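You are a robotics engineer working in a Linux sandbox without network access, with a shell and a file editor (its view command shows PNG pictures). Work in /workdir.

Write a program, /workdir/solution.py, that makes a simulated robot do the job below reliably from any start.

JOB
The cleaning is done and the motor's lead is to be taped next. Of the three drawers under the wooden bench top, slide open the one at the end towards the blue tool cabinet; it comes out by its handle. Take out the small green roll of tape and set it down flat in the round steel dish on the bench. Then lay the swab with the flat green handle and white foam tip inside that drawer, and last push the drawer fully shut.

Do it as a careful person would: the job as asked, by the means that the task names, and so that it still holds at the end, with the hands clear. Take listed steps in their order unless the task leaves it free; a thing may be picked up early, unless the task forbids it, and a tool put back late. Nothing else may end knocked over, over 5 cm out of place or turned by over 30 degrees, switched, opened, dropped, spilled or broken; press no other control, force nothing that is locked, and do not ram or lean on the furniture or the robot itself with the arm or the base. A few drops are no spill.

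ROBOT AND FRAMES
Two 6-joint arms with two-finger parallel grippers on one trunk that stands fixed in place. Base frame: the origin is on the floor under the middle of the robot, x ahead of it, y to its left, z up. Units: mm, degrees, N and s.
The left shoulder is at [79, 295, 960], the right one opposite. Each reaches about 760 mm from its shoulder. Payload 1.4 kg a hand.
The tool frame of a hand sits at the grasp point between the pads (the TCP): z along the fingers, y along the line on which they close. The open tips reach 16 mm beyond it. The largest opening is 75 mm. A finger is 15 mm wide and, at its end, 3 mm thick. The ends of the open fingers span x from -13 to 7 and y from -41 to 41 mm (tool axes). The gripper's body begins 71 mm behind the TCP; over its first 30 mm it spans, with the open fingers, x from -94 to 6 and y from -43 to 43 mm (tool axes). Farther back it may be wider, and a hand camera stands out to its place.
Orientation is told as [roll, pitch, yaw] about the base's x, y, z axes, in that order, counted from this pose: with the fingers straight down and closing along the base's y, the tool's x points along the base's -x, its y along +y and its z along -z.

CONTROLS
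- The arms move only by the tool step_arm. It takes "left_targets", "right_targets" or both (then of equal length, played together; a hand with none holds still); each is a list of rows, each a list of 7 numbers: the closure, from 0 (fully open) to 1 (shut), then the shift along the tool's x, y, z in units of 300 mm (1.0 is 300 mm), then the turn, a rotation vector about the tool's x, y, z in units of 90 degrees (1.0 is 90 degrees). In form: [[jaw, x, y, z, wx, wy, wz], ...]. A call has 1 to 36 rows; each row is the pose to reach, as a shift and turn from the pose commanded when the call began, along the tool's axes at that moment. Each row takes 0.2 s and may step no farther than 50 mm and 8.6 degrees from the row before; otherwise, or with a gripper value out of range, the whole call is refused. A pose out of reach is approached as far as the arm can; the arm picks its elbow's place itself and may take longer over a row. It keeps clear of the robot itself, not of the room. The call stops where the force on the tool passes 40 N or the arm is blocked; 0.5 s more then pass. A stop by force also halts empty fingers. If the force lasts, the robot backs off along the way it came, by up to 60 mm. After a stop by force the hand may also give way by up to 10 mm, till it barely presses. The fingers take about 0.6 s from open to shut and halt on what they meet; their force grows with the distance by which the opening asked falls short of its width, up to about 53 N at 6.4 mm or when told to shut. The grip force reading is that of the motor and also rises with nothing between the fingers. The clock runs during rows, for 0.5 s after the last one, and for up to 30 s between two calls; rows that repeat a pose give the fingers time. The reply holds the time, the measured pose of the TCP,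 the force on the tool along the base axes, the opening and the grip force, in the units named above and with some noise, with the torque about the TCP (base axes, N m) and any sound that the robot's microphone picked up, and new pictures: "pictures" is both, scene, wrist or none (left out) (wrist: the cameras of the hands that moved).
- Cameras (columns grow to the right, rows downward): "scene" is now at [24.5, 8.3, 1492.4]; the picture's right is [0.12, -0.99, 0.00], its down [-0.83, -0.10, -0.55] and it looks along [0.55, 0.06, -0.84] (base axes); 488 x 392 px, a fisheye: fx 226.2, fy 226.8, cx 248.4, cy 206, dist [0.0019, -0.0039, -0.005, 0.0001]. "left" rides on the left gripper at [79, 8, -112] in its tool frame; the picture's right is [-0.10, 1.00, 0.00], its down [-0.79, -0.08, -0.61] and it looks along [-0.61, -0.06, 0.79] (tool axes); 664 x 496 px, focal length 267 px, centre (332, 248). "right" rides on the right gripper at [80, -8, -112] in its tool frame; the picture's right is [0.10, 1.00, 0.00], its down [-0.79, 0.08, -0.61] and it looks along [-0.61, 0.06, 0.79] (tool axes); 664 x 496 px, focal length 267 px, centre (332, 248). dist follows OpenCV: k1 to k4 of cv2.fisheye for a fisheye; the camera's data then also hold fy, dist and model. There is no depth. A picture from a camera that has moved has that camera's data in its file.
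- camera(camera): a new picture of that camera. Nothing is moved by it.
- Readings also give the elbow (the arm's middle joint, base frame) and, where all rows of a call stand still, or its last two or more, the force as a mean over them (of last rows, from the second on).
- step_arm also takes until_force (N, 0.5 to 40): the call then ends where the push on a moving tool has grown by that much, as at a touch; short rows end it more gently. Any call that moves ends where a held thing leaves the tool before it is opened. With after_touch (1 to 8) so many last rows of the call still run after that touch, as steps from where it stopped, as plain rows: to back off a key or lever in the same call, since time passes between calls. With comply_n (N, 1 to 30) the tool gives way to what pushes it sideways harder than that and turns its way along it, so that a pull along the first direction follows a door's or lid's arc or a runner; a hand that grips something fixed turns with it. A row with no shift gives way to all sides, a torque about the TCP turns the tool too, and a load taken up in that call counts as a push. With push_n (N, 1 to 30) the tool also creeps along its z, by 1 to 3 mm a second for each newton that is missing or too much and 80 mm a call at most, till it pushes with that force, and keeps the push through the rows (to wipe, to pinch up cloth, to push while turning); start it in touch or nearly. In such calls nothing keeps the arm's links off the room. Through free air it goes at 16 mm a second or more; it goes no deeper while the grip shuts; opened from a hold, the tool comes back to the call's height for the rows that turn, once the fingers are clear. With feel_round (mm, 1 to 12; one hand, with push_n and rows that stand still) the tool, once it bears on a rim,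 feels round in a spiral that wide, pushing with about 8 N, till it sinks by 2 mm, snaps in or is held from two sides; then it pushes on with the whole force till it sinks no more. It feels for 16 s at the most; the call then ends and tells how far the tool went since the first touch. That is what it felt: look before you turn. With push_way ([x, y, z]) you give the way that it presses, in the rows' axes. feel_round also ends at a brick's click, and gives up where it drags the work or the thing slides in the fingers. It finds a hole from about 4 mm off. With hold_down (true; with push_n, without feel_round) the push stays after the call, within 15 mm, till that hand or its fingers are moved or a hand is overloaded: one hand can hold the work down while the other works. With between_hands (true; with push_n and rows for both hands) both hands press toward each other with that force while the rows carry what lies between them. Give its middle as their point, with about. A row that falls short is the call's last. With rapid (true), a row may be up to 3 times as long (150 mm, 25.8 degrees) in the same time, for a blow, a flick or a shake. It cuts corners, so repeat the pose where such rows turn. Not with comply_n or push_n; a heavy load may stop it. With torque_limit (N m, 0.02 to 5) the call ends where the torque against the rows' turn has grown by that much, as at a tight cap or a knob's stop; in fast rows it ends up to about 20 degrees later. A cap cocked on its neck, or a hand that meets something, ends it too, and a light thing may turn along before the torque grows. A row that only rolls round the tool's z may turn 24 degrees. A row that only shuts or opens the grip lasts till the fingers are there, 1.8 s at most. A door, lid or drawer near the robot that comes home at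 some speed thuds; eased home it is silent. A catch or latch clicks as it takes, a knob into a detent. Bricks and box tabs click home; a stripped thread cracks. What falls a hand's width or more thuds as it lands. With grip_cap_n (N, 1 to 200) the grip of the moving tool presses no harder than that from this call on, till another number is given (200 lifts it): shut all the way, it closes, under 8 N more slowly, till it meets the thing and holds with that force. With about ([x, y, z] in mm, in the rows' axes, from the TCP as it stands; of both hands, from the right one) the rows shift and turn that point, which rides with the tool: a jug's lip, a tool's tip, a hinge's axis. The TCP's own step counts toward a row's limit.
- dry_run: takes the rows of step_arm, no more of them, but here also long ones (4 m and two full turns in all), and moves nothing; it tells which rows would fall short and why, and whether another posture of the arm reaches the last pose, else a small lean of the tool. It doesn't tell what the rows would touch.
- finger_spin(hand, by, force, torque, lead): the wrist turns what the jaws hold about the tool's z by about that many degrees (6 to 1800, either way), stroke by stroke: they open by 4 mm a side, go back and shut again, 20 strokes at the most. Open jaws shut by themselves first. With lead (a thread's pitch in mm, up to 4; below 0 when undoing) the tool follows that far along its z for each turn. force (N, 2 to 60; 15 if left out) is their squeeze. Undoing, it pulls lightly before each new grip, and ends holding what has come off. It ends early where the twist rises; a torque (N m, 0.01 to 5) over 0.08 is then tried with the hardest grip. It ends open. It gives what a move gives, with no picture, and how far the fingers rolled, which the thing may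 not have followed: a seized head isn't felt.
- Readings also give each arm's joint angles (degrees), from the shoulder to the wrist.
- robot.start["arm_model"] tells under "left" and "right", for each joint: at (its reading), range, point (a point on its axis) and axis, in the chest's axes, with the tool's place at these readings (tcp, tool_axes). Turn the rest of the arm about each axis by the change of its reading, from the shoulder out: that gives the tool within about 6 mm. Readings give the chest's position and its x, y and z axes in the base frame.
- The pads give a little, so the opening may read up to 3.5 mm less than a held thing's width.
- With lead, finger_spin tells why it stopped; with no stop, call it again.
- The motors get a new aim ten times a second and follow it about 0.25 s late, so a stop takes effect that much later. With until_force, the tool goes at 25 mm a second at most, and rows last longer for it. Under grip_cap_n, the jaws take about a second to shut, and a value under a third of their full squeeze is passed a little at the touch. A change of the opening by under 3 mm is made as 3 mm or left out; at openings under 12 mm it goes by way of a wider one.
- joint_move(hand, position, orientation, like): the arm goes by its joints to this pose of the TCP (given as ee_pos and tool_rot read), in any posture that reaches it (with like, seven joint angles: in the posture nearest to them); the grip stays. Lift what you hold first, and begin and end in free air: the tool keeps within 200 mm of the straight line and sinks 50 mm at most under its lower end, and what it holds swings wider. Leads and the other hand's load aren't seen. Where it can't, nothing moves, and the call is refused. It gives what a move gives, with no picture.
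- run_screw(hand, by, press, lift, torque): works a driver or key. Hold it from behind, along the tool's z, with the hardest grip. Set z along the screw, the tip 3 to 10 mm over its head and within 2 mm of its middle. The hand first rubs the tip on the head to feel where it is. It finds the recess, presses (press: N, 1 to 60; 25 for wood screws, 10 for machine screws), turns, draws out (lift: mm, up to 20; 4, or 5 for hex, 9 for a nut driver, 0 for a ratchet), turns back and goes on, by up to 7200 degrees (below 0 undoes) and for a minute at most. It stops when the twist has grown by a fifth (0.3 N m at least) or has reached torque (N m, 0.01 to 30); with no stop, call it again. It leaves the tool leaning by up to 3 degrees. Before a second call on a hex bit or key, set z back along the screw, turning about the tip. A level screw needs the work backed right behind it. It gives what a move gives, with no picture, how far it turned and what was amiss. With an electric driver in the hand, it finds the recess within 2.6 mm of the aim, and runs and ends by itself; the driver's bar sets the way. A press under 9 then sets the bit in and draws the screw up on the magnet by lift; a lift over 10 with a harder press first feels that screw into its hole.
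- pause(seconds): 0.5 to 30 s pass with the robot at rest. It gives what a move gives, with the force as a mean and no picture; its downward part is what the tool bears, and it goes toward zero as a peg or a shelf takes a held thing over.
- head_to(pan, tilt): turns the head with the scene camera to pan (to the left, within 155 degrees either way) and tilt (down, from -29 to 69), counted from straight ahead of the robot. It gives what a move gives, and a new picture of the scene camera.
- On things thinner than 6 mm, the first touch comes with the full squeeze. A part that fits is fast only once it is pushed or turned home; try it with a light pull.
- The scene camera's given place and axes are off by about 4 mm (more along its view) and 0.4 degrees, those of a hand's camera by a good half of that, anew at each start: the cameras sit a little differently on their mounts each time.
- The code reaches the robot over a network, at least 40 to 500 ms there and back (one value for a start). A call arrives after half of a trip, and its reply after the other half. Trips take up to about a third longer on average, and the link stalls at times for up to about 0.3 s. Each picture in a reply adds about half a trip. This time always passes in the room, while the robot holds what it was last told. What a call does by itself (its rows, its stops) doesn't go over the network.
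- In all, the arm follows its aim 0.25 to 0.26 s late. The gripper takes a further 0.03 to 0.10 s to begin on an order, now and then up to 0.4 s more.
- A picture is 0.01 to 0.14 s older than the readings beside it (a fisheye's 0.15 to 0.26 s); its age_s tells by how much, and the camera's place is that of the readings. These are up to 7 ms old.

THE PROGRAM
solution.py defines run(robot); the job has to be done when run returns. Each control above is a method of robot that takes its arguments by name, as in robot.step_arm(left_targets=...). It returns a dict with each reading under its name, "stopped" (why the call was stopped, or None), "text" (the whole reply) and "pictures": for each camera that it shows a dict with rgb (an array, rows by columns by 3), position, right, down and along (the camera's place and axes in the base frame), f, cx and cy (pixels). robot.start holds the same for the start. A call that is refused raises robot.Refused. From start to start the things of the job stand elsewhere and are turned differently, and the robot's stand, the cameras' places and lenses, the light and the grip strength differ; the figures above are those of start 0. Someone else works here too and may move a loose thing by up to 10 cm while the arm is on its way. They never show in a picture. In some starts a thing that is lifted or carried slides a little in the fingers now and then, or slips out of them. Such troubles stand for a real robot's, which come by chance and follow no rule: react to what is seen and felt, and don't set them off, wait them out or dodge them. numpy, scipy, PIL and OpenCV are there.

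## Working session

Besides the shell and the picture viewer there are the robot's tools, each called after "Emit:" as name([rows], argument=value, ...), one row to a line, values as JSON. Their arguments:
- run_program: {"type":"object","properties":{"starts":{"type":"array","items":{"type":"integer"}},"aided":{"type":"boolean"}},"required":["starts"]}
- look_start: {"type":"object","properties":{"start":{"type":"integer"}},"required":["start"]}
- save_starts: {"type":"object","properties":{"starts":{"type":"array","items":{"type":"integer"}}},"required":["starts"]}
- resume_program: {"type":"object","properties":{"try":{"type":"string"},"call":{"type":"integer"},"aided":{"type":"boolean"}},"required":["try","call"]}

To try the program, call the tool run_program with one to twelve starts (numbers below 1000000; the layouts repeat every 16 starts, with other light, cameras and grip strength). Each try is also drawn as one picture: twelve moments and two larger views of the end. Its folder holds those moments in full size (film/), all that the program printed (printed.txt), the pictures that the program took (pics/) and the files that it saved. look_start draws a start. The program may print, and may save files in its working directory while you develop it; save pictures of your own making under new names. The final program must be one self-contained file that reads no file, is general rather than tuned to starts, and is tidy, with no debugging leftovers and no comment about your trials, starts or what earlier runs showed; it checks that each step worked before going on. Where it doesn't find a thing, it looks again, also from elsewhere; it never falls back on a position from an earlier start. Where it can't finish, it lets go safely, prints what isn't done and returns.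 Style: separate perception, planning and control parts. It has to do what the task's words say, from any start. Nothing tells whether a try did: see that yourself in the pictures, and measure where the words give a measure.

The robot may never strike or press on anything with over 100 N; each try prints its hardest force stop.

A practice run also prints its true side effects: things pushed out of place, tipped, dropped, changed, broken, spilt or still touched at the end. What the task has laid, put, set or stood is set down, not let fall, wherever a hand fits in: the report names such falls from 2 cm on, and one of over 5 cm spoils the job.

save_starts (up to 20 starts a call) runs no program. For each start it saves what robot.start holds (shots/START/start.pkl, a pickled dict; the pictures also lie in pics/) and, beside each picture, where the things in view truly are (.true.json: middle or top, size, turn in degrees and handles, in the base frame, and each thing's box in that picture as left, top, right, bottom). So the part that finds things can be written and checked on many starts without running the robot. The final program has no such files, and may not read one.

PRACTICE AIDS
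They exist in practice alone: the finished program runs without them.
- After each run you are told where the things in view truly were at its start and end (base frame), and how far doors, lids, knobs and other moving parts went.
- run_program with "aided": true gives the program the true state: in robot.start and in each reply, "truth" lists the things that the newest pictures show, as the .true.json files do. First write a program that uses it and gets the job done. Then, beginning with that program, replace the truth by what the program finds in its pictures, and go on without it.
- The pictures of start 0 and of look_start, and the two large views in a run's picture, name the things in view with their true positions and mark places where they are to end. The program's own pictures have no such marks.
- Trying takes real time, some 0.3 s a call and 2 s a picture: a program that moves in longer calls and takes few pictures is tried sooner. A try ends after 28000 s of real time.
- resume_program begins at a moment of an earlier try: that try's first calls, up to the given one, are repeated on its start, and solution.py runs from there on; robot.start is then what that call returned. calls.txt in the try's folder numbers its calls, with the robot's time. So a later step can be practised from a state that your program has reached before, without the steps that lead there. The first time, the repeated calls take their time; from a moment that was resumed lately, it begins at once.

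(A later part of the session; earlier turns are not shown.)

View /workdir/runs/002_start2/pics/000_scene.png

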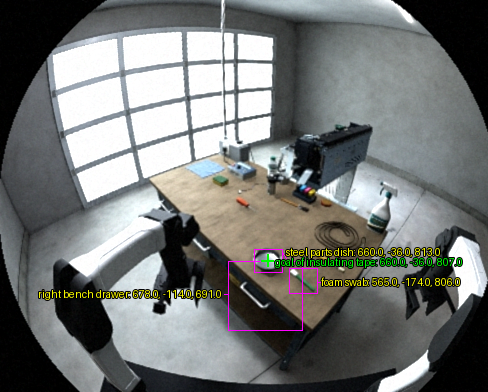

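View /workdir/runs/002_start2/pics/000_left.png

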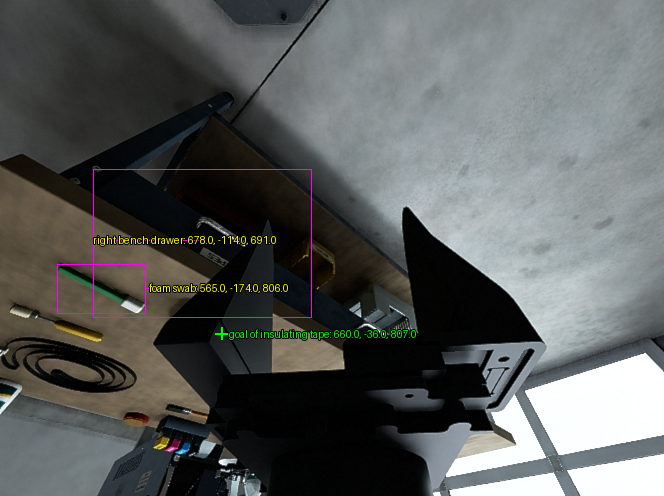

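View /workdir/shots/6/pics/000_left.png

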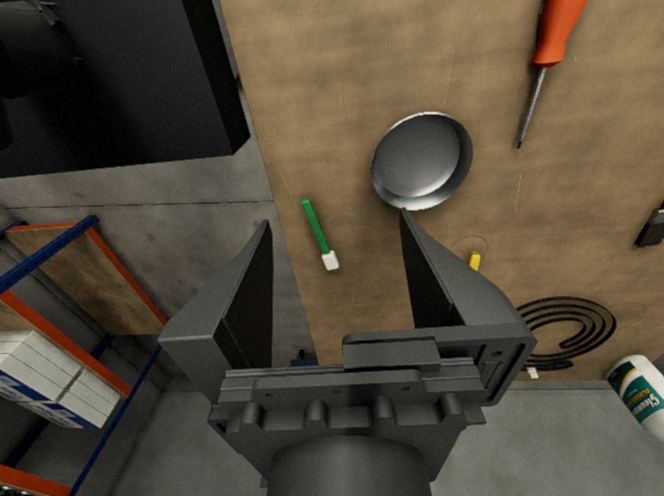

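View /workdir/shots/1/pics/000_left.png

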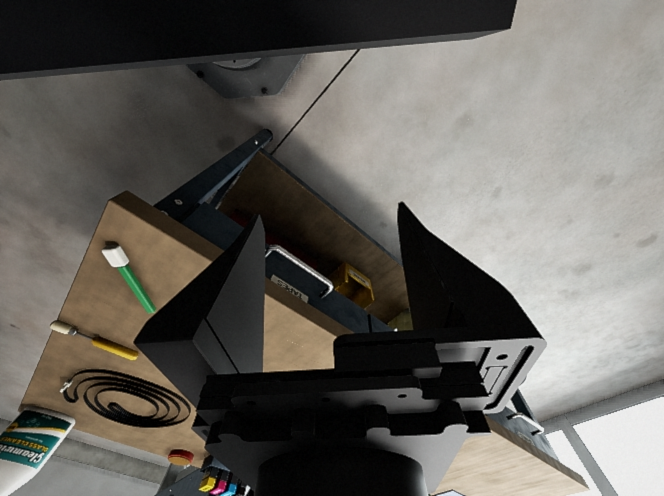

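```bash
mkdir -p /workdir/dev; cd /workdir; cat > dev/kin.py <<'EOF'
import numpy as np, pickle
from scipy.spatial.transform import Rotation as Rot
def unit(v):
    v=np.asarray(v,float); return v/np.linalg.norm(v)
def rot(axis,deg):
    return Rot.from_rotvec(unit(axis)*np.radians(deg)).as_matrix()
DOWN=np.diag([-1.,1,-1])
def rpy2R(rpy):
    return Rot.from_euler('xyz',rpy,degrees=True).as_matrix()@DOWN
def R2rpy(R):
    return Rot.from_matrix(R@DOWN).as_euler('xyz',degrees=True)
class Model:
    def __init__(s,start,side):
        m=start['arm_model'][side]
        C=np.array(start['chest axes']).T; c=np.array(start['chest position'])
        s.idx=[0,1,3,4,5,6]
        s.at=np.array(m['at'])[s.idx]; s.rng=np.array(m['range'])[s.idx]
        s.pt=np.array(m['point'])[s.idx]@C.T+c
        s.ax=np.array([unit(a) for a in np.array(m['axis'])[s.idx]@C.T])
        s.tcp=C@np.array(m['tcp'])+c; s.R=C@np.array(m['tool_axes']).T
    def fk(s,q,full=False):
        R=np.eye(3);t=np.zeros(3);P=[];A=[]
        for i in range(6):
            P.append(R@s.pt[i]+t);A.append(R@s.ax[i])
            r=rot(s.ax[i],q[i]-s.at[i])
            t=R@(s.pt[i]-r@s.pt[i])+t; R=R@r
        if full: return R@s.tcp+t,R@s.R,np.array(P),np.array(A)
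        return R@s.tcp+t,R@s.R
if __name__=='__main__':
    np.set_printoptions(precision=2,suppress=True)
    s0=pickle.load(open('shots/0/start.pkl','rb'))
    for side in ['left','right']:
        m=Model(s0,side)
        for i in range(1,5):
            s=pickle.load(open(f'shots/{i}/start.pkl','rb'))
            p,R=m.fk(np.array(s[side+'_joint angles'])[m.idx])
            print(side,p-s[side+'_ee_pos'],R2rpy(R),s[side+'_tool_rot'])
        p,R,P,A=m.fk([0,0,0,0,90,0],True)
        print(p,'\n',R,'\n',P,'\n',A)
EOF
python3 dev/kin.py; pip list 2>/dev/null
```

```text
left [-0.4   0.35  0.08] [-0.48 -0.53 -0.57] [-0.5, -0.6, -0.6]
left [-0.36  0.08  0.11] [-0.61  0.07  0.03] [-0.6, 0.0, 0.0]
left [-0.26  0.32  0.33] [0.74 0.18 0.13] [0.7, 0.3, 0.1]
left [-0.4  -0.05 -0.17] [ 0.09 -0.03  0.13] [0.1, -0.1, 0.1]
[  63.69  300.05 1709.39] 
 [[ 1. -0. -0.]
 [ 0.  1. -0.]
 [ 0.  0.  1.]] 
 [[  59.78  300.02  919.2 ]
 [  79.79  300.03  960.1 ]
 [  79.76  299.99 1224.11]
 [  19.71  300.01 1469.09]
 [ -19.83  300.02 1543.08]
 [  19.66  299.96 1578.39]] 
 [[ 0.  0. -1.]
 [-0.  1.  0.]
 [-0.  1. -0.]
 [-0.  1. -0.]
 [-1. -0. -0.]
 [ 0.  0. -1.]]
right [0.51 0.11 0.  ] [-0.48  0.18 -0.28] [-0.5, 0.2, -0.3]
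right [ 0.06  0.2  -0.01] [-0.76  0.08 -0.28] [-0.8, 0.1, -0.3]
right [-0.24  0.24  0.19] [ 0.42 -0.11  0.22] [0.4, -0.1, 0.2]
right [-0.17  0.35  0.32] [ 0.78 -0.22  0.12] [0.8, -0.2, 0.1]
[  63.96 -299.91 1709.35] 
 [[ 1. -0. -0.]
 [ 0.  1.  0.]
 [ 0. -0.  1.]] 
 [[  60.02 -299.98  919.2 ]
 [  80.04 -299.99  960.1 ]
 [  79.96 -299.95 1224.04]
 [  19.93 -299.97 1469.08]
 [ -19.65 -300.04 1543.07]
 [  19.96 -300.02 1578.38]] 
 [[ 0.  0.  1.]
 [-0.  1.  0.]
 [-0.  1.  0.]
 [-0.  1.  0.]
 [ 1.  0.  0.]
 [-0.  0.  1.]]
```

```bash
cd /workdir; cat > dev/ik.py <<'EOF'
import numpy as np
from kin import *
LO=np.array([-148,-88,2,-88,2,-118.]);HI=np.array([173,118,175,88,178,118.])
def ik(side,p,R):
    """analytic; returns q (6) and slack in reach"""
    sg=1 if side=='left' else -1
    P6=p-166.3*R[:,2]-44*R[:,0]
    d=P6-np.array([60,300*sg,960.])
    a=np.arctan2(d[1],d[0]); r=np.hypot(d[0],d[1])
    Rz=np.array([[np.cos(a),np.sin(a),0],[-np.sin(a),np.cos(a),0],[0,0,1]])
    L=Rz@R; z=L[:,2]
    lat=np.arcsin(np.clip(z[1],-1,1)); ph=np.arctan2(z[0],z[2])%(2*np.pi)
    M=(rot([0,1,0],np.degrees(ph))@rot([-1,0,0],np.degrees(lat))).T@L
    roll=np.degrees(np.arctan2(M[1,0],M[0,0]))
    w=np.array([r-20-74*np.sin(ph),d[2]-74*np.cos(ph)])
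    D=np.linalg.norm(w); l1,l2=264,252.24
    b=np.arccos(np.clip((D*D-l1*l1-l2*l2)/(2*l1*l2),-1,1))
    q2=np.arctan2(w[0],w[1])-np.arctan2(l2*np.sin(b),l1+l2*np.cos(b))
    q4=np.degrees(b)+13.76
    q5=np.degrees(ph-q2)-q4
    q=np.array([-sg*np.degrees(a),np.degrees(q2),q4,q5,90+sg*np.degrees(lat),-sg*roll])
    return q,l1+l2-D
def margin(side,p,R):
    q,s=ik(side,p,R)
    return min(np.min(q-LO),np.min(HI-q)),s
def frame(heading,tilt,roll=0):
    return rot([0,0,1],heading)@rot([0,1,0],-tilt)@DOWN@rot([0,0,1],roll)
if __name__=='__main__':
    np.set_printoptions(precision=2,suppress=True)
    s0=pickle.load(open('shots/0/start.pkl','rb'))
    rng=np.random.default_rng(0)
    for side in ['left','right']:
        m=Model(s0,side)
        for i in range(4):
            q=np.array([rng.uniform(-60,60),rng.uniform(0,80),rng.uniform(20,90),rng.uniform(-60,60),rng.uniform(30,150),rng.uniform(-100,100)])
            print(q,ik(side,*m.fk(q))[0])
    H={0:(617,121,45),1:(474,231,-45),2:(545,19,-45),3:(582,15,45),5:(474,90,-45),6:(501,422,90),7:(688,50,45),8:(545,-52,-45),9:(688,-91,45),12:(545,90,-45),15:(474,19,-45)}
    for k,(x,y,h) in H.items():
        a=-np.array([np.cos(np.radians(h)),np.sin(np.radians(h)),0])
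        for side in ['left','right']:
          for roll in [90,-90]:
            out=[]
            for tilt in [30,45,60,75,90]:
                R=frame(h,tilt,roll); ok=[]
                for s in range(0,331,10):
                    mg,sl=margin(side,np.array([x,y,705])+a*s,R)
                    if mg>2 and sl>3: ok.append(s)
                    else: break
                out.append(max(ok) if ok else -1)
            if max(out)>=0: print(k,side,roll,out)
EOF
python3 dev/ik.py
```

```text
[ 16.44  21.58  22.87 -58.02 127.59  82.55] [ 16.43  21.67  22.62 302.12 127.59  82.52]
[ 12.8   58.36  58.05  52.21 127.9  -99.45] [ 12.77  58.32  58.09  52.21 127.9  -99.45]
[ 42.89   2.69  71.08 -38.92 133.58   8.29] [ 42.88   2.66  71.07 -38.91 133.59   8.27]
[-24.03  33.81  21.98 -45.09 110.47  29.44] [-24.08  33.76  22.04 -45.09 110.47  29.46]
[ 13.85  30.69  89.8   57.7  112.27  30.09] [ 13.88  30.68  89.8   57.72 112.26  30.11]
[ 22.61  31.11  29.46  26.58  93.04 -37.95] [ 22.65  31.09  29.48  26.57  93.05 -37.94]
[ -1.7   71.16  85.38 -17.06  98.58 -35.63] [ -1.67  71.13  85.43 -17.09  98.59 -35.61]
[11.32 27.03 47.41 46.83 57.26 24.64] [11.35 27.02 47.39 46.85 57.26 24.65]
0 left -90 [-1, -1, -1, -1, 60]
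0 right 90 [-1, -1, 330, 200, -1]
0 right -90 [-1, 330, 280, 170, 90]
1 left -90 [330, 330, 330, 330, -1]
2 left 90 [280, 270, 150, 30, -1]
2 left -90 [330, 330, 330, 80, -1]
3 right 90 [330, 330, 330, 140, 30]
3 right -90 [320, 320, 200, 80, 0]
5 left 90 [180, 170, 50, -1, -1]
5 left -90 [330, 330, 330, -1, -1]
6 left 90 [210, 150, 80, 0, -1]
7 right -90 [-1, -1, 330, 210, -1]
8 left 90 [330, 300, 180, 70, -1]
8 left -90 [330, 330, 240, 100, 10]
9 right 90 [-1, -1, 330, 330, -1]
9 right -90 [-1, 100, 180, 240, 70]
12 left 90 [140, 150, 160, 10, -1]
12 left -90 [330, 330, 330, 100, -1]
15 left 90 [280, 200, 80, -1, -1]
15 left -90 [330, 330, 140, 0, -1]
```

```bash
cd /workdir; sed -i 's/q5=np.degrees(ph-q2)-q4/q5=(np.degrees(ph-q2)-q4+180)%360-180/' dev/ik.py
cat > dev/x0.py <<'EOF'
import numpy as np, pickle
from scipy.spatial.transform import Rotation as Rot, Slerp
def unit(v):
    v=np.asarray(v,float); return v/np.linalg.norm(v)
def rot(axis,deg):
    return Rot.from_rotvec(unit(axis)*np.radians(deg)).as_matrix()
DOWN=np.diag([-1.,1,-1])
def rpy2R(rpy):
    return Rot.from_euler('xyz',rpy,degrees=True).as_matrix()@DOWN
def R2rpy(R):
    return Rot.from_matrix(R@DOWN).as_euler('xyz',degrees=True)
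def frame(heading,tilt,roll=0):
    return rot([0,0,1],heading)@rot([0,1,0],-tilt)@DOWN@rot([0,0,1],roll)
LOG=[]
def keep(tag,r):
    LOG.append((tag,r)); pickle.dump(LOG,open('log.pkl','wb'))
class Arm:
    def __init__(s,robot,side):
        s.robot=robot;s.side=side;s.last=robot.start
        s.p=np.array(robot.start[side+'_ee_pos']);s.R=rpy2R(robot.start[side+'_tool_rot']);s.jaw=0
    def meas(s): return np.array(s.last[s.side+'_ee_pos']),rpy2R(s.last[s.side+'_tool_rot'])
    def go(s,p,R=None,jaw=None,step=30,hold=0,**kw):
        p=np.array(p,float);R=s.R if R is None else R
        if jaw is not None: s.jaw=jaw
        d=s.R.T@(p-s.p);w=Rot.from_matrix(s.R.T@R).as_rotvec(degrees=True)
        n=int(max(1,np.ceil(np.linalg.norm(d)/step),np.ceil(np.linalg.norm(w)/7)))
        rows=[[s.jaw,*(d*k/n/300),*(w*k/n/90)] for k in range(1,n+1)]
        rows+=rows[-1:]*hold
        kw.setdefault('pictures','none')
        r=s.robot.step_arm(**{s.side+'_targets':rows},**kw)
        s.p,s.R,s.last=p,R,r
        mp,mR=s.meas()
        print(s.side,'go',np.round(p,1),'err',np.round(mp-p,1),np.round(Rot.from_matrix(mR@R.T).as_rotvec(degrees=True),1),'F',r[s.side+'_wrist_force'],'open',r[s.side+'_opening'],r[s.side+'_finger_force'],'q',r[s.side+'_joint angles'],r['stopped'],r['time_s'])
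        if r.get('pictures'): keep('go',r)
        return r
EOF
cat dev/x0.py - > solution.py <<'EOF'
def run(robot):
    L=Arm(robot,'left')
    keep('start',robot.start)
    r=robot.dry_run(left_targets=[[0,0,0,0,0,0,0],[0,-2,0,0,0,0,0]]);print(r)
    r=L.go(L.p,hold=2);print(r['text'])
    r=robot.head_to(pan=0,tilt=50);print(r['text']);keep('head',r)
    r=robot.head_to(pan=-110,tilt=35);keep('head',r)
    r=robot.head_to(pan=0,tilt=50);keep('head',r)
    h=np.array([545,19,705.]);a=np.array([-1,1,0])/2**.5
    R=frame(-45,45,-90)
    L.go(h+a*200+[0,0,200],R,pictures='both',hold=2)
    R=frame(-45,60,-90)
    L.go(h-R[:,2]*150,R,pictures='both',hold=2)
    L.go(h-R[:,2]*100,R,pictures='wrist',hold=2)
    r=L.go(h-R[:,2]*60,R,pictures='both',hold=2)
    print(r['truth'])
    r=robot.camera(camera='left');print(r['text'], r.keys())
EOF
```

```text
(no output)
```

Emit:
run_program(starts=[2], aided=true)

```text
start 2: the program ran to its end; ended at 16 s after 10 calls; force stops 0; side effects: none; picture: runs/003_start2/film.png
truly, at the start (base frame, mm): right bench drawer middle [678.0, -114.0, 691.0], slid to 0.0 (shut 0.0, open 330.0); steel parts dish middle [660.0, -36.0, 813.0], turned -147.0 degrees; foam swab middle [565.0, -174.0, 806.0], turned 41.0 degrees
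truly, at the end (base frame, mm): right bench drawer middle [678.0, -114.0, 691.0], slid to 0.0 (shut 0.0, open 330.0); steel parts dish middle [660.0, -36.0, 813.0], turned -147.0 degrees; foam swab middle [565.0, -174.0, 806.0], turned 41.0 degrees; felt oiler middle [654.0, -305.0, 807.0], turned -132.0 degrees
truly, parts that move: right bench drawer slides from 0 (shut) to 330 (open) mm: 0 at the start, 0 to 0 on the way, 0 at the end
272.3, -449.0, 1016.3]
right_tool_rot: [-0.8, 0.1, -0.3]
right_wrist_force: [-0.1, -0.4, 0.4]
right_mean force: [-0.09, -0.01, -0.2]
right_ft_torque: [0.02, -0.04, 0.01]
right_opening: 74.9
right_finger_force: 0.0
right_joint angles: [-29.8, 5.5, 0.0, 90.6, 83.6, 90.7, -29.5]
right_elbow: [99.1, -321.7, 1223.1]
left joints allow a turn about the tool's z of: [140.0, -100.0]
chest position: [0.2, -0.0, 960.0]
chest axes: [[1.0, 0.0, 0.0], [0.0, 1.0, 0.0], [0.0, 0.0, 1.0]]
head pan, tilt: [3.2, 35.5]
time_s: 2.6
left_ee_pos: [339.0, 200.9, 983.4]
left_tool_rot: [-0.6, 0.0, 0.1]
left_wrist_force: [-0.3, 0.0, 0.0]
left_ft_torque: [-0.02, -0.01, -0.02]
left_opening: 74.9
left_finger_force: 0.1
left_joint angles: [16.8, 14.3, 0.0, 87.7, 77.9, 89.4, 16.8]
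left_elbow: [140.9, 275.1, 1216.0]
right_ee_pos: [272.3, -449.0, 1016.3]
right_tool_rot: [-0.8, 0.1, -0.3]
right_wrist_force: [0.9, 0.3, 1.3]
right_ft_torque: [-0.02, 0.01, 0.0]
right_opening: 74.9
right_finger_force: 0.0
right_joint angles: [-29.8, 5.5, 0.0, 90.6, 83.6, 90.7, -29.5]
right_elbow: [99.1, -321.7, 1223.1]
chest position: [0.2, -0.0, 960.0]
chest axes: [[1.0, 0.0, 0.0], [0.0, 1.0, 0.0], [0.0, 0.0, 1.0]]
head pan, tilt: [0.0, 49.9]
left go [403.6 160.4 905. ] err [-0.7 -0.6 -1.5] [ 0.6  0.4 -0.2] F [2.1, -0.9, 0.3] open 74.9 0.1 q [5.3, 4.3, 0.0, 133.6, 5.2, 63.5, 59.0] None 10.4
left go [453.1 110.9 780. ] err [-0.3  3.7  1.9] [0.5 0.1 0.6] F [-2.3, 1.1, 2.6] open 74.9 0.1 q [9.5, 43.0, 0.0, 135.8, -53.2, 60.6, 70.3] None 12.5
left go [483.8  80.2 755. ] err [0.5 1.4 6.1] [-0.1 -0.6 -0.1] F [-2.8, 1.3, 3.0] open 74.9 0.0 q [13.6, 51.3, 0.0, 125.1, -53.0, 63.1, 72.9] None 14.1
left go [508.3  55.7 735. ] err [0.6 1.7 5. ] [-0.2 -0.8 -0.1] F [-2.0, 1.6, 3.5] open 74.9 0.0 q [16.1, 58.3, 0.0, 115.6, -51.2, 65.2, 74.5] None 15.6
[{'name': 'right bench drawer', 'centre': [678.0, -114.0, 691.0], 'handles': [[545.0, 19.0, 705.0]], 'moves': 'slides', 'axis': [-0.71, 0.71, 0.0], 'now': 0.0, 'shut_open': [0.0, 330.0]}, {'name': 'steel parts dish', 'centre': [660.0, -36.0, 813.0], 'size': [112.0, 109.0, 27.0], 'yaw': -147.0, 'tilt': 0, 'foot_top_z': [800.0, 827.0]}, {'name': 'foam swab', 'centre': [565.0, -174.0, 806.0], 'size': [125.0, 20.0, 14.0], 'yaw': 41.0, 'tilt': 1, 'foot_top_z': [798.0, 815.0]}, {'name': 'felt oiler', 'centre': [654.0, -305.0, 807.0], 'size': [140.0, 14.0, 14.0], 'yaw': -132.0, 'tilt': 0, 'foot_top_z': [800.0, 814.0]}]
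taken dict_keys(['stopped', 'text', 'taken', 'truth', 'pictures'])
```

```bash
cd /workdir; ls -R runs/003_start2; head -60 runs/003_start2/printed.txt | cut -c1-900; cat runs/003_start2/calls.txt | cut -c1-300
```

```text
runs/003_start2:
calls.txt
film
film.png
log.pkl
pics
printed.txt
solution.py

runs/003_start2/film:
00_0s.png
01_3s.png
02_3s.png
03_5s.png
04_8s.png
05_8s.png
06_10s.png
07_10s.png
08_13s.png
09_16s.png
10_16s.png
11_16s.png

runs/003_start2/pics:
000_left.json
000_left.png
000_right.json
000_right.png
000_scene.json
000_scene.png
003_scene.json
003_scene.png
004_scene.json
004_scene.png
005_scene.json
005_scene.png
006_left.json
006_left.png
006_scene.json
006_scene.png
007_left.json
007_left.png
007_scene.json
007_scene.png
008_left.json
008_left.png
009_left.json
009_left.png
009_scene.json
009_scene.png
010_left.json
010_left.png
{'stopped': None, 'text': 'left hand would fall short: row 2 (row 2: joint 4 at its end (1 is at the shoulder); short by 507.0 mm and 0.0 degrees; no clear posture reaches the last pose from here)', 'left hand would fall short': 'row 2 (row 2: joint 4 at its end (1 is at the shoulder); short by 507.0 mm and 0.0 degrees; no clear posture reaches the last pose from here)', 'truth': [{'name': 'right bench drawer', 'centre': [678.0, -114.0, 691.0], 'handles': [[545.0, 19.0, 705.0]], 'moves': 'slides', 'axis': [-0.71, 0.71, 0.0], 'now': 0.0, 'shut_open': [0.0, 330.0]}, {'name': 'steel parts dish', 'centre': [660.0, -36.0, 813.0], 'size': [112.0, 109.0, 27.0], 'yaw': -147.0, 'tilt': 0, 'foot_top_z': [800.0, 827.0]}, {'name': 'foam swab', 'centre': [565.0, -174.0, 806.0], 'size': [125.0, 20.0, 14.0], 'yaw': 41.0, 'tilt': 1, 'foot_top_z': [798.0, 815.0]}], 'pictures': {}}
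left go [339.  200.8 983.4] err [0.  0.1 0. ] [ 0.  -0.   0.1] F [-0.1, -0.6, -0.5] open 74.9 0.0 q [16.8, 14.3, 0.0, 87.7, 77.9, 89.4, 16.8] None 1.4
time_s: 1.4
left_ee_pos: [339.0, 200.9, 983.4]
left_tool_rot: [-0.6, 0.0, 0.1]
left_wrist_force: [-0.1, -0.6, -0.5]
left_mean force: [0.12, 0.32, -0.2]
left_ft_torque: [-0.03, 0.04, -0.02]
left_opening: 74.9
left_finger_force: 0.0
left_joint angles: [16.8, 14.3, 0.0, 87.7, 77.9, 89.4, 16.8]
left_elbow: [140.9, 275.1, 1216.0]
right_ee_pos: [272.3, -449.0, 1016.3]
right_tool_rot: [-0.8, 0.1, -0.3]
right_wrist_force: [-0.1, -0.4, 0.4]
right_mean force: [-0.09, -0.01, -0.2]
right_ft_torque: [0.02, -0.04, 0.01]
right_opening: 74.9
right_finger_force: 0.0
right_joint angles: [-29.8, 5.5, 0.0, 90.6, 83.6, 90.7, -29.5]
right_elbow: [99.1, -321.7, 1223.1]
left joints allow a turn about the tool's z of: [140.0, -100.0]
chest position: [0.2, -0.0, 960.0]
chest axes: [[1.0, 0.0, 0.0], [0.0, 1.0, 0.0], [0.0, 0.0, 1.0]]
head pan, tilt: [3.2, 35.5]
time_s: 2.6
left_ee_pos: [339.0, 200.9, 983.4]
left_tool_rot: [-0.6, 0.0, 0.1]
left_wrist_force: [-0.3, 0.0, 0.0]
left_ft_torque: [-0.02, -0.01, -0.02]
left_opening: 74.9
left_finger_force: 0.1
left_joint angles: [16.8, 14.3, 0.0, 87.7, 77.9, 89.4, 16.8]
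left_elbow: [140.9, 275.1, 1216.0]
right_ee_pos: [272.3, -449.0, 1016.3]
right_tool_rot: [-0.8, 0.1, -0.3]
right_wrist_force: [0.9, 0.3, 1.3]
right_ft_torque: [-0.02, 0.01, 0.0]
right_opening: 74.9
right_finger_force: 0.0
right_joint angles: [-29.8, 5.5, 0.0, 90.6, 83.6, 90.7, -29.5]
right_elbow: [99.1, -321.7, 1223.1]
chest position: [0.2, -0.0, 960.0]
chest axes: [[1.0, 0.0, 0.0], [0.0, 1.0, 0.0], [0.0, 0.0, 1.0]]
head pan, tilt: [0.0, 49.9]
left go [403.6 160.4 905. ] err [-0.7 -0.6 -1.5] [ 0.6  0.4 -0.2] F [2.1, -0.9, 0.3] open 74.9 0.1 q [5.3, 4.3, 0.0, 133.6, 5.2, 63.5, 59.0] None 10.4
left go [453.1 110.9 780. ] err [-0.3  3.7  1.9] [0.5 0.1 0.6] F [-2.3, 1.1, 2.6] open 74.9 0.1 q [9.5, 43.0, 0.0, 135.8, -53.2, 60.6, 70.3] None 12.5
left go [483.8  80.2 755. ] err [0.5 1.4 6.1] [-0.1 -0.6 -0.1] F [-2.8, 1.3, 3.0] open 74.9 0.0 q [13.6, 51.3, 0.0, 125.1, -53.0, 63.1, 72.9] None 14.1
left go [508.3  55.7 735. ] err [0.6 1.7 5. ] [-0.2 -0.8 -0.1] F [-2.0, 1.6, 3.5] open 74.9 0.0 q [16.1, 58.3, 0.0, 115.6, -51.2, 65.2, 74.5] None 15.6
[{'name': 'right bench drawer', 'centre': [678.0, -114.0, 691.0], 'handles': [[545.0, 19.0, 705.0]], 'moves': 'slides', 'axis': [-0.71, 0.71, 0.0], 'now': 0.0, 'shut_open': [0.0, 330.0]}, {'name': 'steel parts dish', 'centre': [660.0, -36.0, 813.0], 'size': [112.0, 109.0, 27.0], 'yaw': -147.0, 'tilt': 0, 'foot_top_z': [800.0, 827.0]}, {'name': 'foam swab', 'centre': [565.0, -174.0, 806.0], 'size': [125.0, 20.0, 14.0], 'yaw': 41.0, 'tilt': 1, 'foot_top_z': [798.0, 815.0]}, {'name': 'felt oiler', 'centre': [654.0, -305.0, 807.0], 'size': [140.0, 14.0, 14.0], 'yaw': -132.0, 'tilt': 0, 'foot_top_z': [800.0, 814.0]}]
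taken dict_keys(['stopped', 'text', 'taken', 'truth', 'pictures'])
1 0.1 s dry_run
2 1.4 s step_arm
3 2.6 s head_to
4 5.1 s head_to
5 7.5 s head_to
6 10.4 s step_arm
7 12.5 s step_arm
8 14.1 s step_arm
9 15.6 s step_arm
10 15.8 s camera
```

View /workdir/runs/003_start2/film.png

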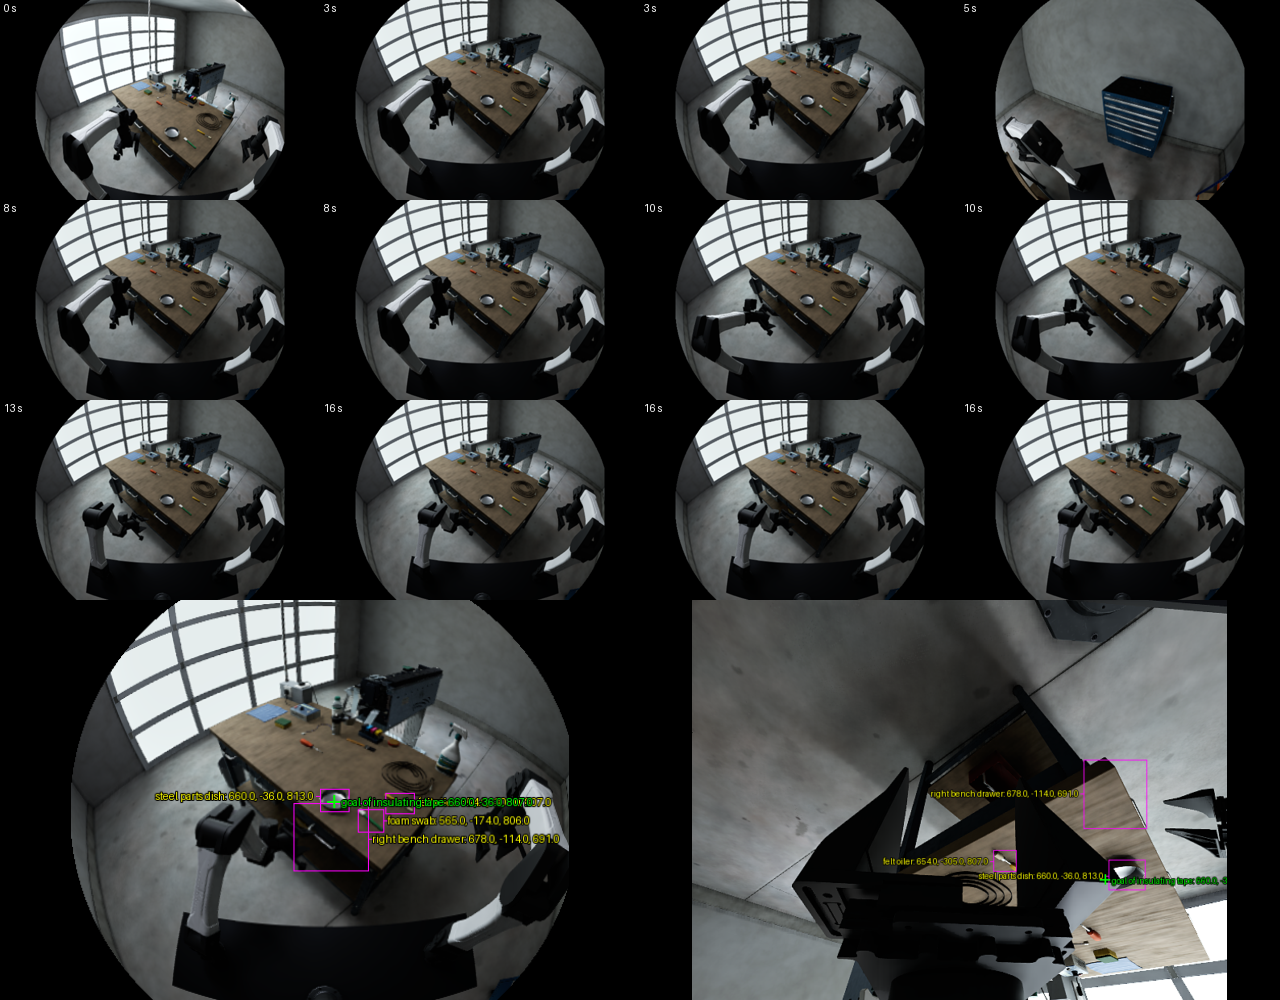

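```bash
cd /workdir; cat > dev/mont.py <<'EOF'
import sys,cv2,numpy as np
def mont(ims,cols,out,scale=1.0,gamma=1.0):
    ims=[cv2.imread(i) if isinstance(i,str) else i for i in ims]
    h=max(i.shape[0] for i in ims);w=max(i.shape[1] for i in ims)
    rows=-(-len(ims)//cols);M=np.zeros((rows*h,cols*w,3),np.uint8)
    for k,i in enumerate(ims): M[k//cols*h:k//cols*h+i.shape[0],k%cols*w:k%cols*w+i.shape[1]]=i
    if scale!=1: M=cv2.resize(M,None,fx=scale,fy=scale,interpolation=cv2.INTER_AREA if scale<1 else cv2.INTER_CUBIC)
    if gamma!=1: M=(255*(M/255.)**gamma).astype(np.uint8)
    cv2.imwrite(out,M)
if __name__=='__main__':
    mont(sys.argv[4:],int(sys.argv[1]),'/workdir/v.png',float(sys.argv[2]),float(sys.argv[3]))
EOF
python3 dev/mont.py 2 1 0.7 runs/003_start2/pics/00[6789]_left.png
```

```text
(no output)
```

View /workdir/v.png

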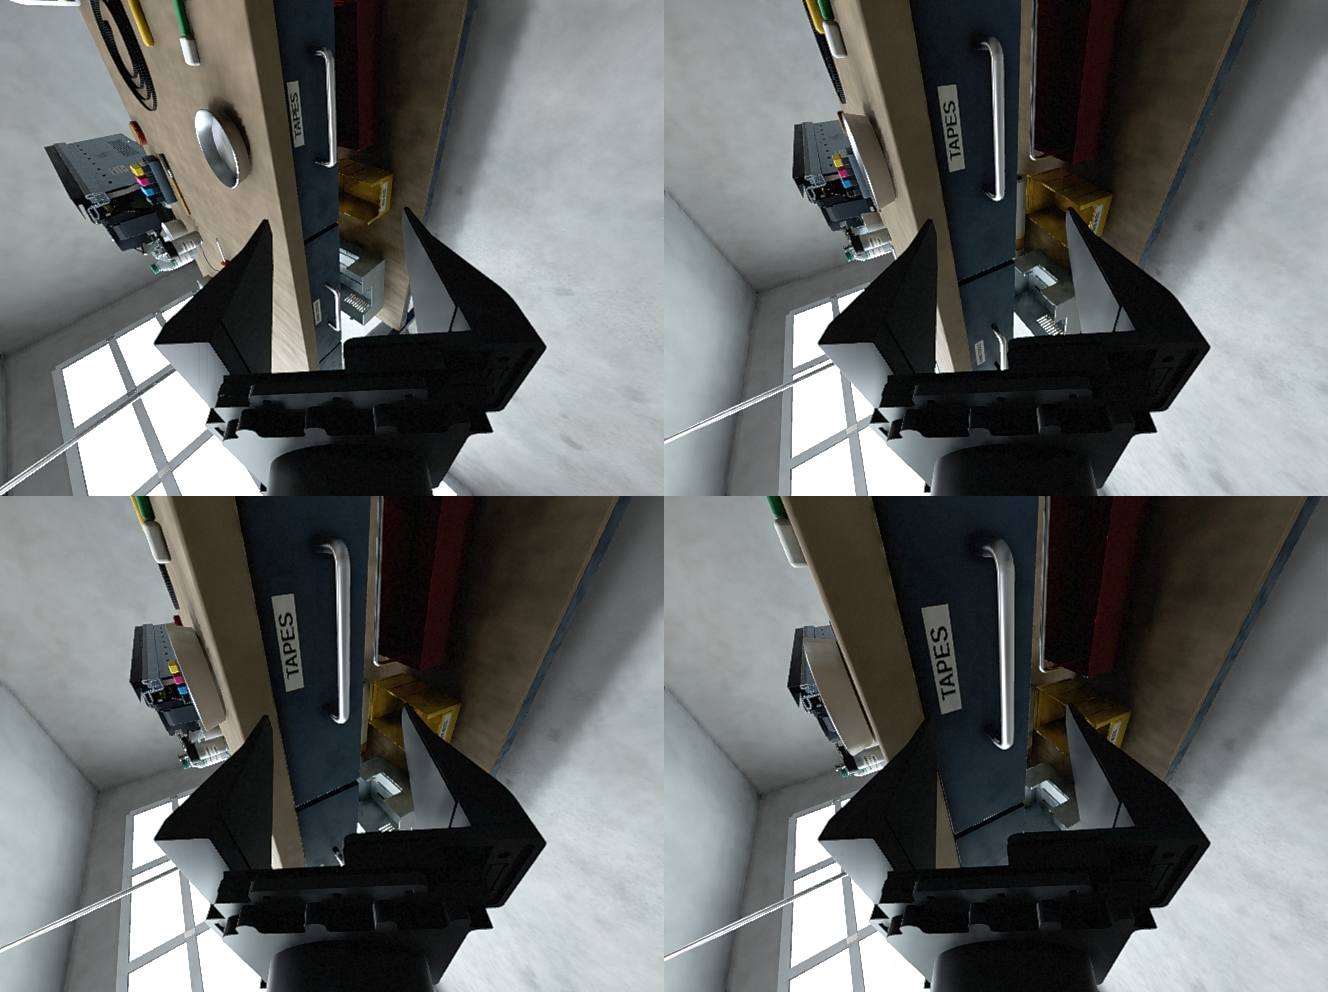

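```bash
cd /workdir; cat dev/x0.py - > solution.py <<'EOF'
def run(robot):
    L=Arm(robot,'left')
    keep('start',robot.start)
    r=robot.head_to(pan=0,tilt=55);keep('head',r)
    h=np.array([545,19,705.]);a=np.array([-1,1,0])/2**.5
    R=frame(-45,45,-90)
    L.go(h+a*200+[0,0,200],R)
    R=frame(-45,60,-90)
    L.go(h-R[:,2]*100,R,jaw=0.4,pictures='wrist',hold=2)
    L.go(h-R[:,2]*40-[0,0,4],R,pictures='wrist',hold=2)
    L.go(h-[0,0,4],R,step=10,pictures='wrist',hold=2)
    L.go(L.p,R,jaw=1,pictures='wrist',hold=2)
    for s in [20,100,200,300]:
        r=L.go(h+a*s-[0,0,4],R,step=12,pictures='both' if s==300 else 'none',hold=2)
    L.go(L.p,R,jaw=0.4,hold=2)
    L.go(L.p-R[:,2]*45,R,step=10)
    L.go(L.p+[0,0,200],frame(-45,45,-90),pictures='both',jaw=0)
    c=h+a*120
    r=L.go(c+[0,0,200],frame(-45,0,0),pictures='both',hold=2)
    r=L.go(c+[0,0,120],frame(-45,0,0),pictures='wrist',hold=2)
    print(r['truth'])
    r=L.go([300,500,1000],frame(0,0,0),pictures='scene')
    print(r['truth'])
EOF
```

```text
(no output)
```

Emit:
run_program(starts=[2], aided=true)

```text
start 2: the program ran to its end; ended at 35 s after 16 calls; force stops 1, the hardest at 40 N; side effects: none; picture: runs/004_start2/film.png
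truly, at the start (base frame, mm): right bench drawer middle [678.0, -114.0, 691.0], slid to 0.0 (shut 0.0, open 330.0); steel parts dish middle [660.0, -36.0, 813.0], turned -147.0 degrees; foam swab middle [565.0, -174.0, 806.0], turned 41.0 degrees
truly, at the end (base frame, mm): right bench drawer middle [595.0, -31.0, 691.0], slid to 117.1 (shut 0.0, open 330.0); insulating tape middle [524.0, -48.0, 677.0], turned -137.0 degrees; steel parts dish middle [660.0, -36.0, 813.0], turned -147.0 degrees; foam swab middle [565.0, -174.0, 806.0], turned 41.0 degrees; right bench drawer inside top [617.0, -52.0, 667.0], turned -135.0 degrees
truly, parts that move: right bench drawer slides from 0 (shut) to 330 (open) mm: 0 at the start, 0 to 288.7 on the way, 117.1 at the end
25. ] err [ 11.9  -1.3 -67.6] [-10.1 -11.1   0.5] F [3.6, -1.7, -2.1] open 74.9 0.0 q [25.8, 49.6, 0.0, 85.3, 30.7, 85.9, -18.2] stopped in row 4 (left hand): the force on the tool passed its limit at 40 N (the readings are from after the stop); the commanded pose is now the measured one 31.4
[{'name': 'right bench drawer', 'centre': [595.0, -31.0, 691.0], 'handles': [[462.0, 102.0, 705.0]], 'moves': 'slides', 'axis': [-0.71, 0.71, 0.0], 'now': 117.1, 'shut_open': [0.0, 330.0]}, {'name': 'insulating tape', 'centre': [524.0, -48.0, 677.0], 'size': [62.0, 62.0, 19.0], 'yaw': -137.0, 'tilt': 0, 'foot_top_z': [668.0, 687.0]}, {'name': 'steel parts dish', 'centre': [660.0, -36.0, 813.0], 'size': [112.0, 109.0, 27.0], 'yaw': -147.0, 'tilt': 0, 'foot_top_z': [800.0, 827.0]}, {'name': 'foam swab', 'centre': [565.0, -174.0, 806.0], 'size': [125.0, 20.0, 14.0], 'yaw': 41.0, 'tilt': 1, 'foot_top_z': [798.0, 815.0]}, {'name': 'right bench drawer inside', 'top': [617.0, -52.0, 667.0], 'size': [390.0, 300.0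], 'yaw': -135.0}, {'name': 'masking tape', 'centre': [631.0, 76.0, 680.0], 'size': [112.0, 112.0, 25.0], 'yaw': -135.0, 'tilt': 0, 'foot_top_z': [668.0, 693.0]}, {'name': 'duct tape', 'centre': [574.0, -150.0, 692.0], 'size': [115.0, 115.0, 48.0], 'yaw': -135.0, 'tilt': 0, 'foot_top_z': [668.0, 716.0]}, {'name': 'tape measure', 'centre': [709.0, -44.0, 701.0], 'size': [72.0, 32.0, 67.0], 'yaw': -105.0, 'tilt': 1, 'foot_top_z': [668.0, 735.0]}, {'name': 'felt oiler', 'centre': [654.0, -305.0, 807.0], 'size': [140.0, 14.0, 14.0], 'yaw': -132.0, 'tilt': 0, 'foot_top_z': [800.0, 814.0]}]
left go [ 300.  500. 1000.] err [ -16.2   16.4 -172.6] [-10.1 -12.2   0.4] F [-3.2, -6.5, -1.0] open 74.9 0.0 q [-46.7, 22.8, 0.0, 112.7, 43.4, 74.2, -46.1] None 35.3
[{'name': 'right bench drawer', 'centre': [595.0, -31.0, 691.0], 'handles': [[462.0, 102.0, 705.0]], 'moves': 'slides', 'axis': [-0.71, 0.71, 0.0], 'now': 117.1, 'shut_open': [0.0, 330.0]}, {'name': 'insulating tape', 'centre': [524.0, -48.0, 677.0], 'size': [62.0, 62.0, 19.0], 'yaw': -137.0, 'tilt': 0, 'foot_top_z': [668.0, 687.0]}, {'name': 'steel parts dish', 'centre': [660.0, -36.0, 813.0], 'size': [112.0, 109.0, 27.0], 'yaw': -147.0, 'tilt': 0, 'foot_top_z': [800.0, 827.0]}, {'name': 'foam swab', 'centre': [565.0, -174.0, 806.0], 'size': [125.0, 20.0, 14.0], 'yaw': 41.0, 'tilt': 1, 'foot_top_z': [798.0, 815.0]}, {'name': 'right bench drawer inside', 'top': [617.0, -52.0, 667.0], 'size': [390.0, 300.0], 'yaw': -135.0}]
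```

```bash
cd /workdir; grep go runs/004_start2/printed.txt | grep -v name | cut -c1-220; ls runs/004_start2/pics/*.png | xargs -n1 basename | tr '\n' ' '; python3 dev/mont.py 3 1 0.7 runs/004_start2/pics/{004,005,006,010,013,014}_left.png
```

```text
left go [403.6 160.4 905. ] err [ 0.6 -0.3  0.5] [ 0.6 -0.  -0.2] F [6.0, 0.1, 0.2] open 74.9 0.1 q [5.2, 4.2, 0.0, 133.4, 5.2, 63.4, 58.9] None 3.8
left go [483.8  80.2 755. ] err [-1.8  1.6  1.4] [-0.   0.4 -0. ] F [-2.0, 0.9, 3.8] open 45.0 0.1 q [13.6, 51.8, 0.0, 125.0, -52.4, 63.1, 73.1] None 6.2
left go [520.5  43.5 721. ] err [0.7 2.4 5. ] [-0.4 -0.6 -0.2] F [-1.7, 1.9, 2.9] open 45.0 0.0 q [17.1, 62.4, 0.0, 110.0, -50.0, 65.9, 75.2] None 7.9
left go [545.  19. 701.] err [0.4 2.  5.3] [-0.4 -0.6 -0.2] F [-2.7, 1.8, 2.2] open 45.0 0.1 q [19.3, 69.1, 0.0, 99.0, -46.1, 67.7, 76.5] None 10.0
left go [545.  19. 701.] err [0.3 2.1 4.7] [ 1.  -2.5 -1.4] F [-3.7, 2.6, 3.4] open 9.7 59.2 q [19.4, 69.2, 0.0, 98.9, -46.6, 67.8, 74.1] None 11.9
left go [530.9  33.1 701. ] err [ 7.2 -2.5  4.7] [ 0.9 -3.8 -0.7] F [4.9, -0.6, 0.2] open 9.7 59.2 q [18.8, 68.6, 0.0, 102.7, -50.9, 68.0, 73.9] None 13.4
left go [474.3  89.7 701. ] err [10.5 -4.7  4. ] [ 1.  -4.  -0.2] F [4.0, -2.1, -0.3] open 9.7 58.5 q [13.4, 64.6, 0.0, 120.8, -64.0, 63.9, 71.0] None 15.8
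left go [403.6 160.4 701. ] err [ 7.8 -2.6  3.3] [ 1.3 -3.5 -0.6] F [1.5, -4.6, -0.5] open 9.7 59.2 q [2.1, 63.3, 0.0, 139.2, -76.6, 54.2, 63.2] None 18.6
left go [332.9 231.1 701. ] err [ 5.4 -2.3  3.5] [ 0.9 -3.1 -1.5] F [1.1, -4.2, -0.1] open 9.7 59.1 q [-16.8, 63.5, 0.0, 150.9, -75.5, 39.2, 45.2] None 21.4
left go [332.9 231.1 701. ] err [3.4 0.2 2. ] [ 0.3 -1.6 -0.6] F [1.3, -0.2, 1.5] open 44.6 0.0 q [-17.5, 63.6, 0.0, 150.9, -74.3, 39.2, 45.6] None 22.9
left go [305.3 258.7 723.5] err [ 1.4 -3.2 -4. ] [0.2 0.4 0.2] F [1.1, -1.9, -3.8] open 44.6 0.2 q [-26.5, 55.6, 0.0, 155.7, -59.7, 35.1, 33.7] None 24.5
left go [305.3 258.7 923.5] err [   1.2   -3.6 -201.6] [-10.3 -10.3   0.2] F [-0.5, -2.0, -2.6] open 74.9 0.0 q [-26.5, 54.9, 0.0, 156.2, -59.7, 35.2, 33.7] None 25.9
left go [460.1 103.9 905. ] err [  -5.    16.  -136.9] [-7.6 -9.9  1.1] F [-2.5, 4.6, 2.0] open 74.5 0.0 q [25.4, 45.7, 0.0, 89.6, 32.5, 87.4, -18.4] None 30.0
left go [460.1 103.9 825. ] err [ 11.9  -1.3 -67.6] [-10.1 -11.1   0.5] F [3.6, -1.7, -2.1] open 74.9 0.0 q [25.8, 49.6, 0.0, 85.3, 30.7, 85.9, -18.2] stopped in row 4 (left hand): the force on the tool passed its limit 
left go [ 300.  500. 1000.] err [ -16.2   16.4 -172.6] [-10.1 -12.2   0.4] F [-3.2, -6.5, -1.0] open 74.9 0.0 q [-46.7, 22.8, 0.0, 112.7, 43.4, 74.2, -46.1] None 35.3
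000_left.png 000_right.png 000_scene.png 001_scene.png 003_left.png 004_left.png 006_left.png 007_left.png 013_left.png 013_scene.png 016_left.png 016_scene.png 017_left.png 017_scene.png 018_left.png 019_scene.png [ WARN:0@0.094] global loadsave.cpp:275 findDecoder imread_('runs/004_start2/pics/005_left.png'): can't open/read file: check file path/integrity
[ WARN:0@0.147] global loadsave.cpp:275 findDecoder imread_('runs/004_start2/pics/010_left.png'): can't open/read file: check file path/integrity
[ WARN:0@0.205] global loadsave.cpp:275 findDecoder imread_('runs/004_start2/pics/014_left.png'): can't open/read file: check file path/integrity
Traceback (most recent call last):
  File "/workdir/dev/mont.py", line 11, in <module>
    mont(sys.argv[4:],int(sys.argv[1]),'/workdir/v.png',float(sys.argv[2]),float(sys.argv[3]))
    ~~~~^^^^^^^^^^^^^^^^^^^^^^^^^^^^^^^^^^^^^^^^^^^^^^^^^^^^^^^^^^^^^^^^^^^^^^^^^^^^^^^^^^^^^^
  File "/workdir/dev/mont.py", line 4, in mont
    h=max(i.shape[0] for i in ims);w=max(i.shape[1] for i in ims)
  File "/workdir/dev/mont.py", line 4, in <genexpr>
    h=max(i.shape[0] for i in ims);w=max(i.shape[1] for i in ims)
          ^^^^^^^
AttributeError: 'NoneType' object has no attribute 'shape'
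```

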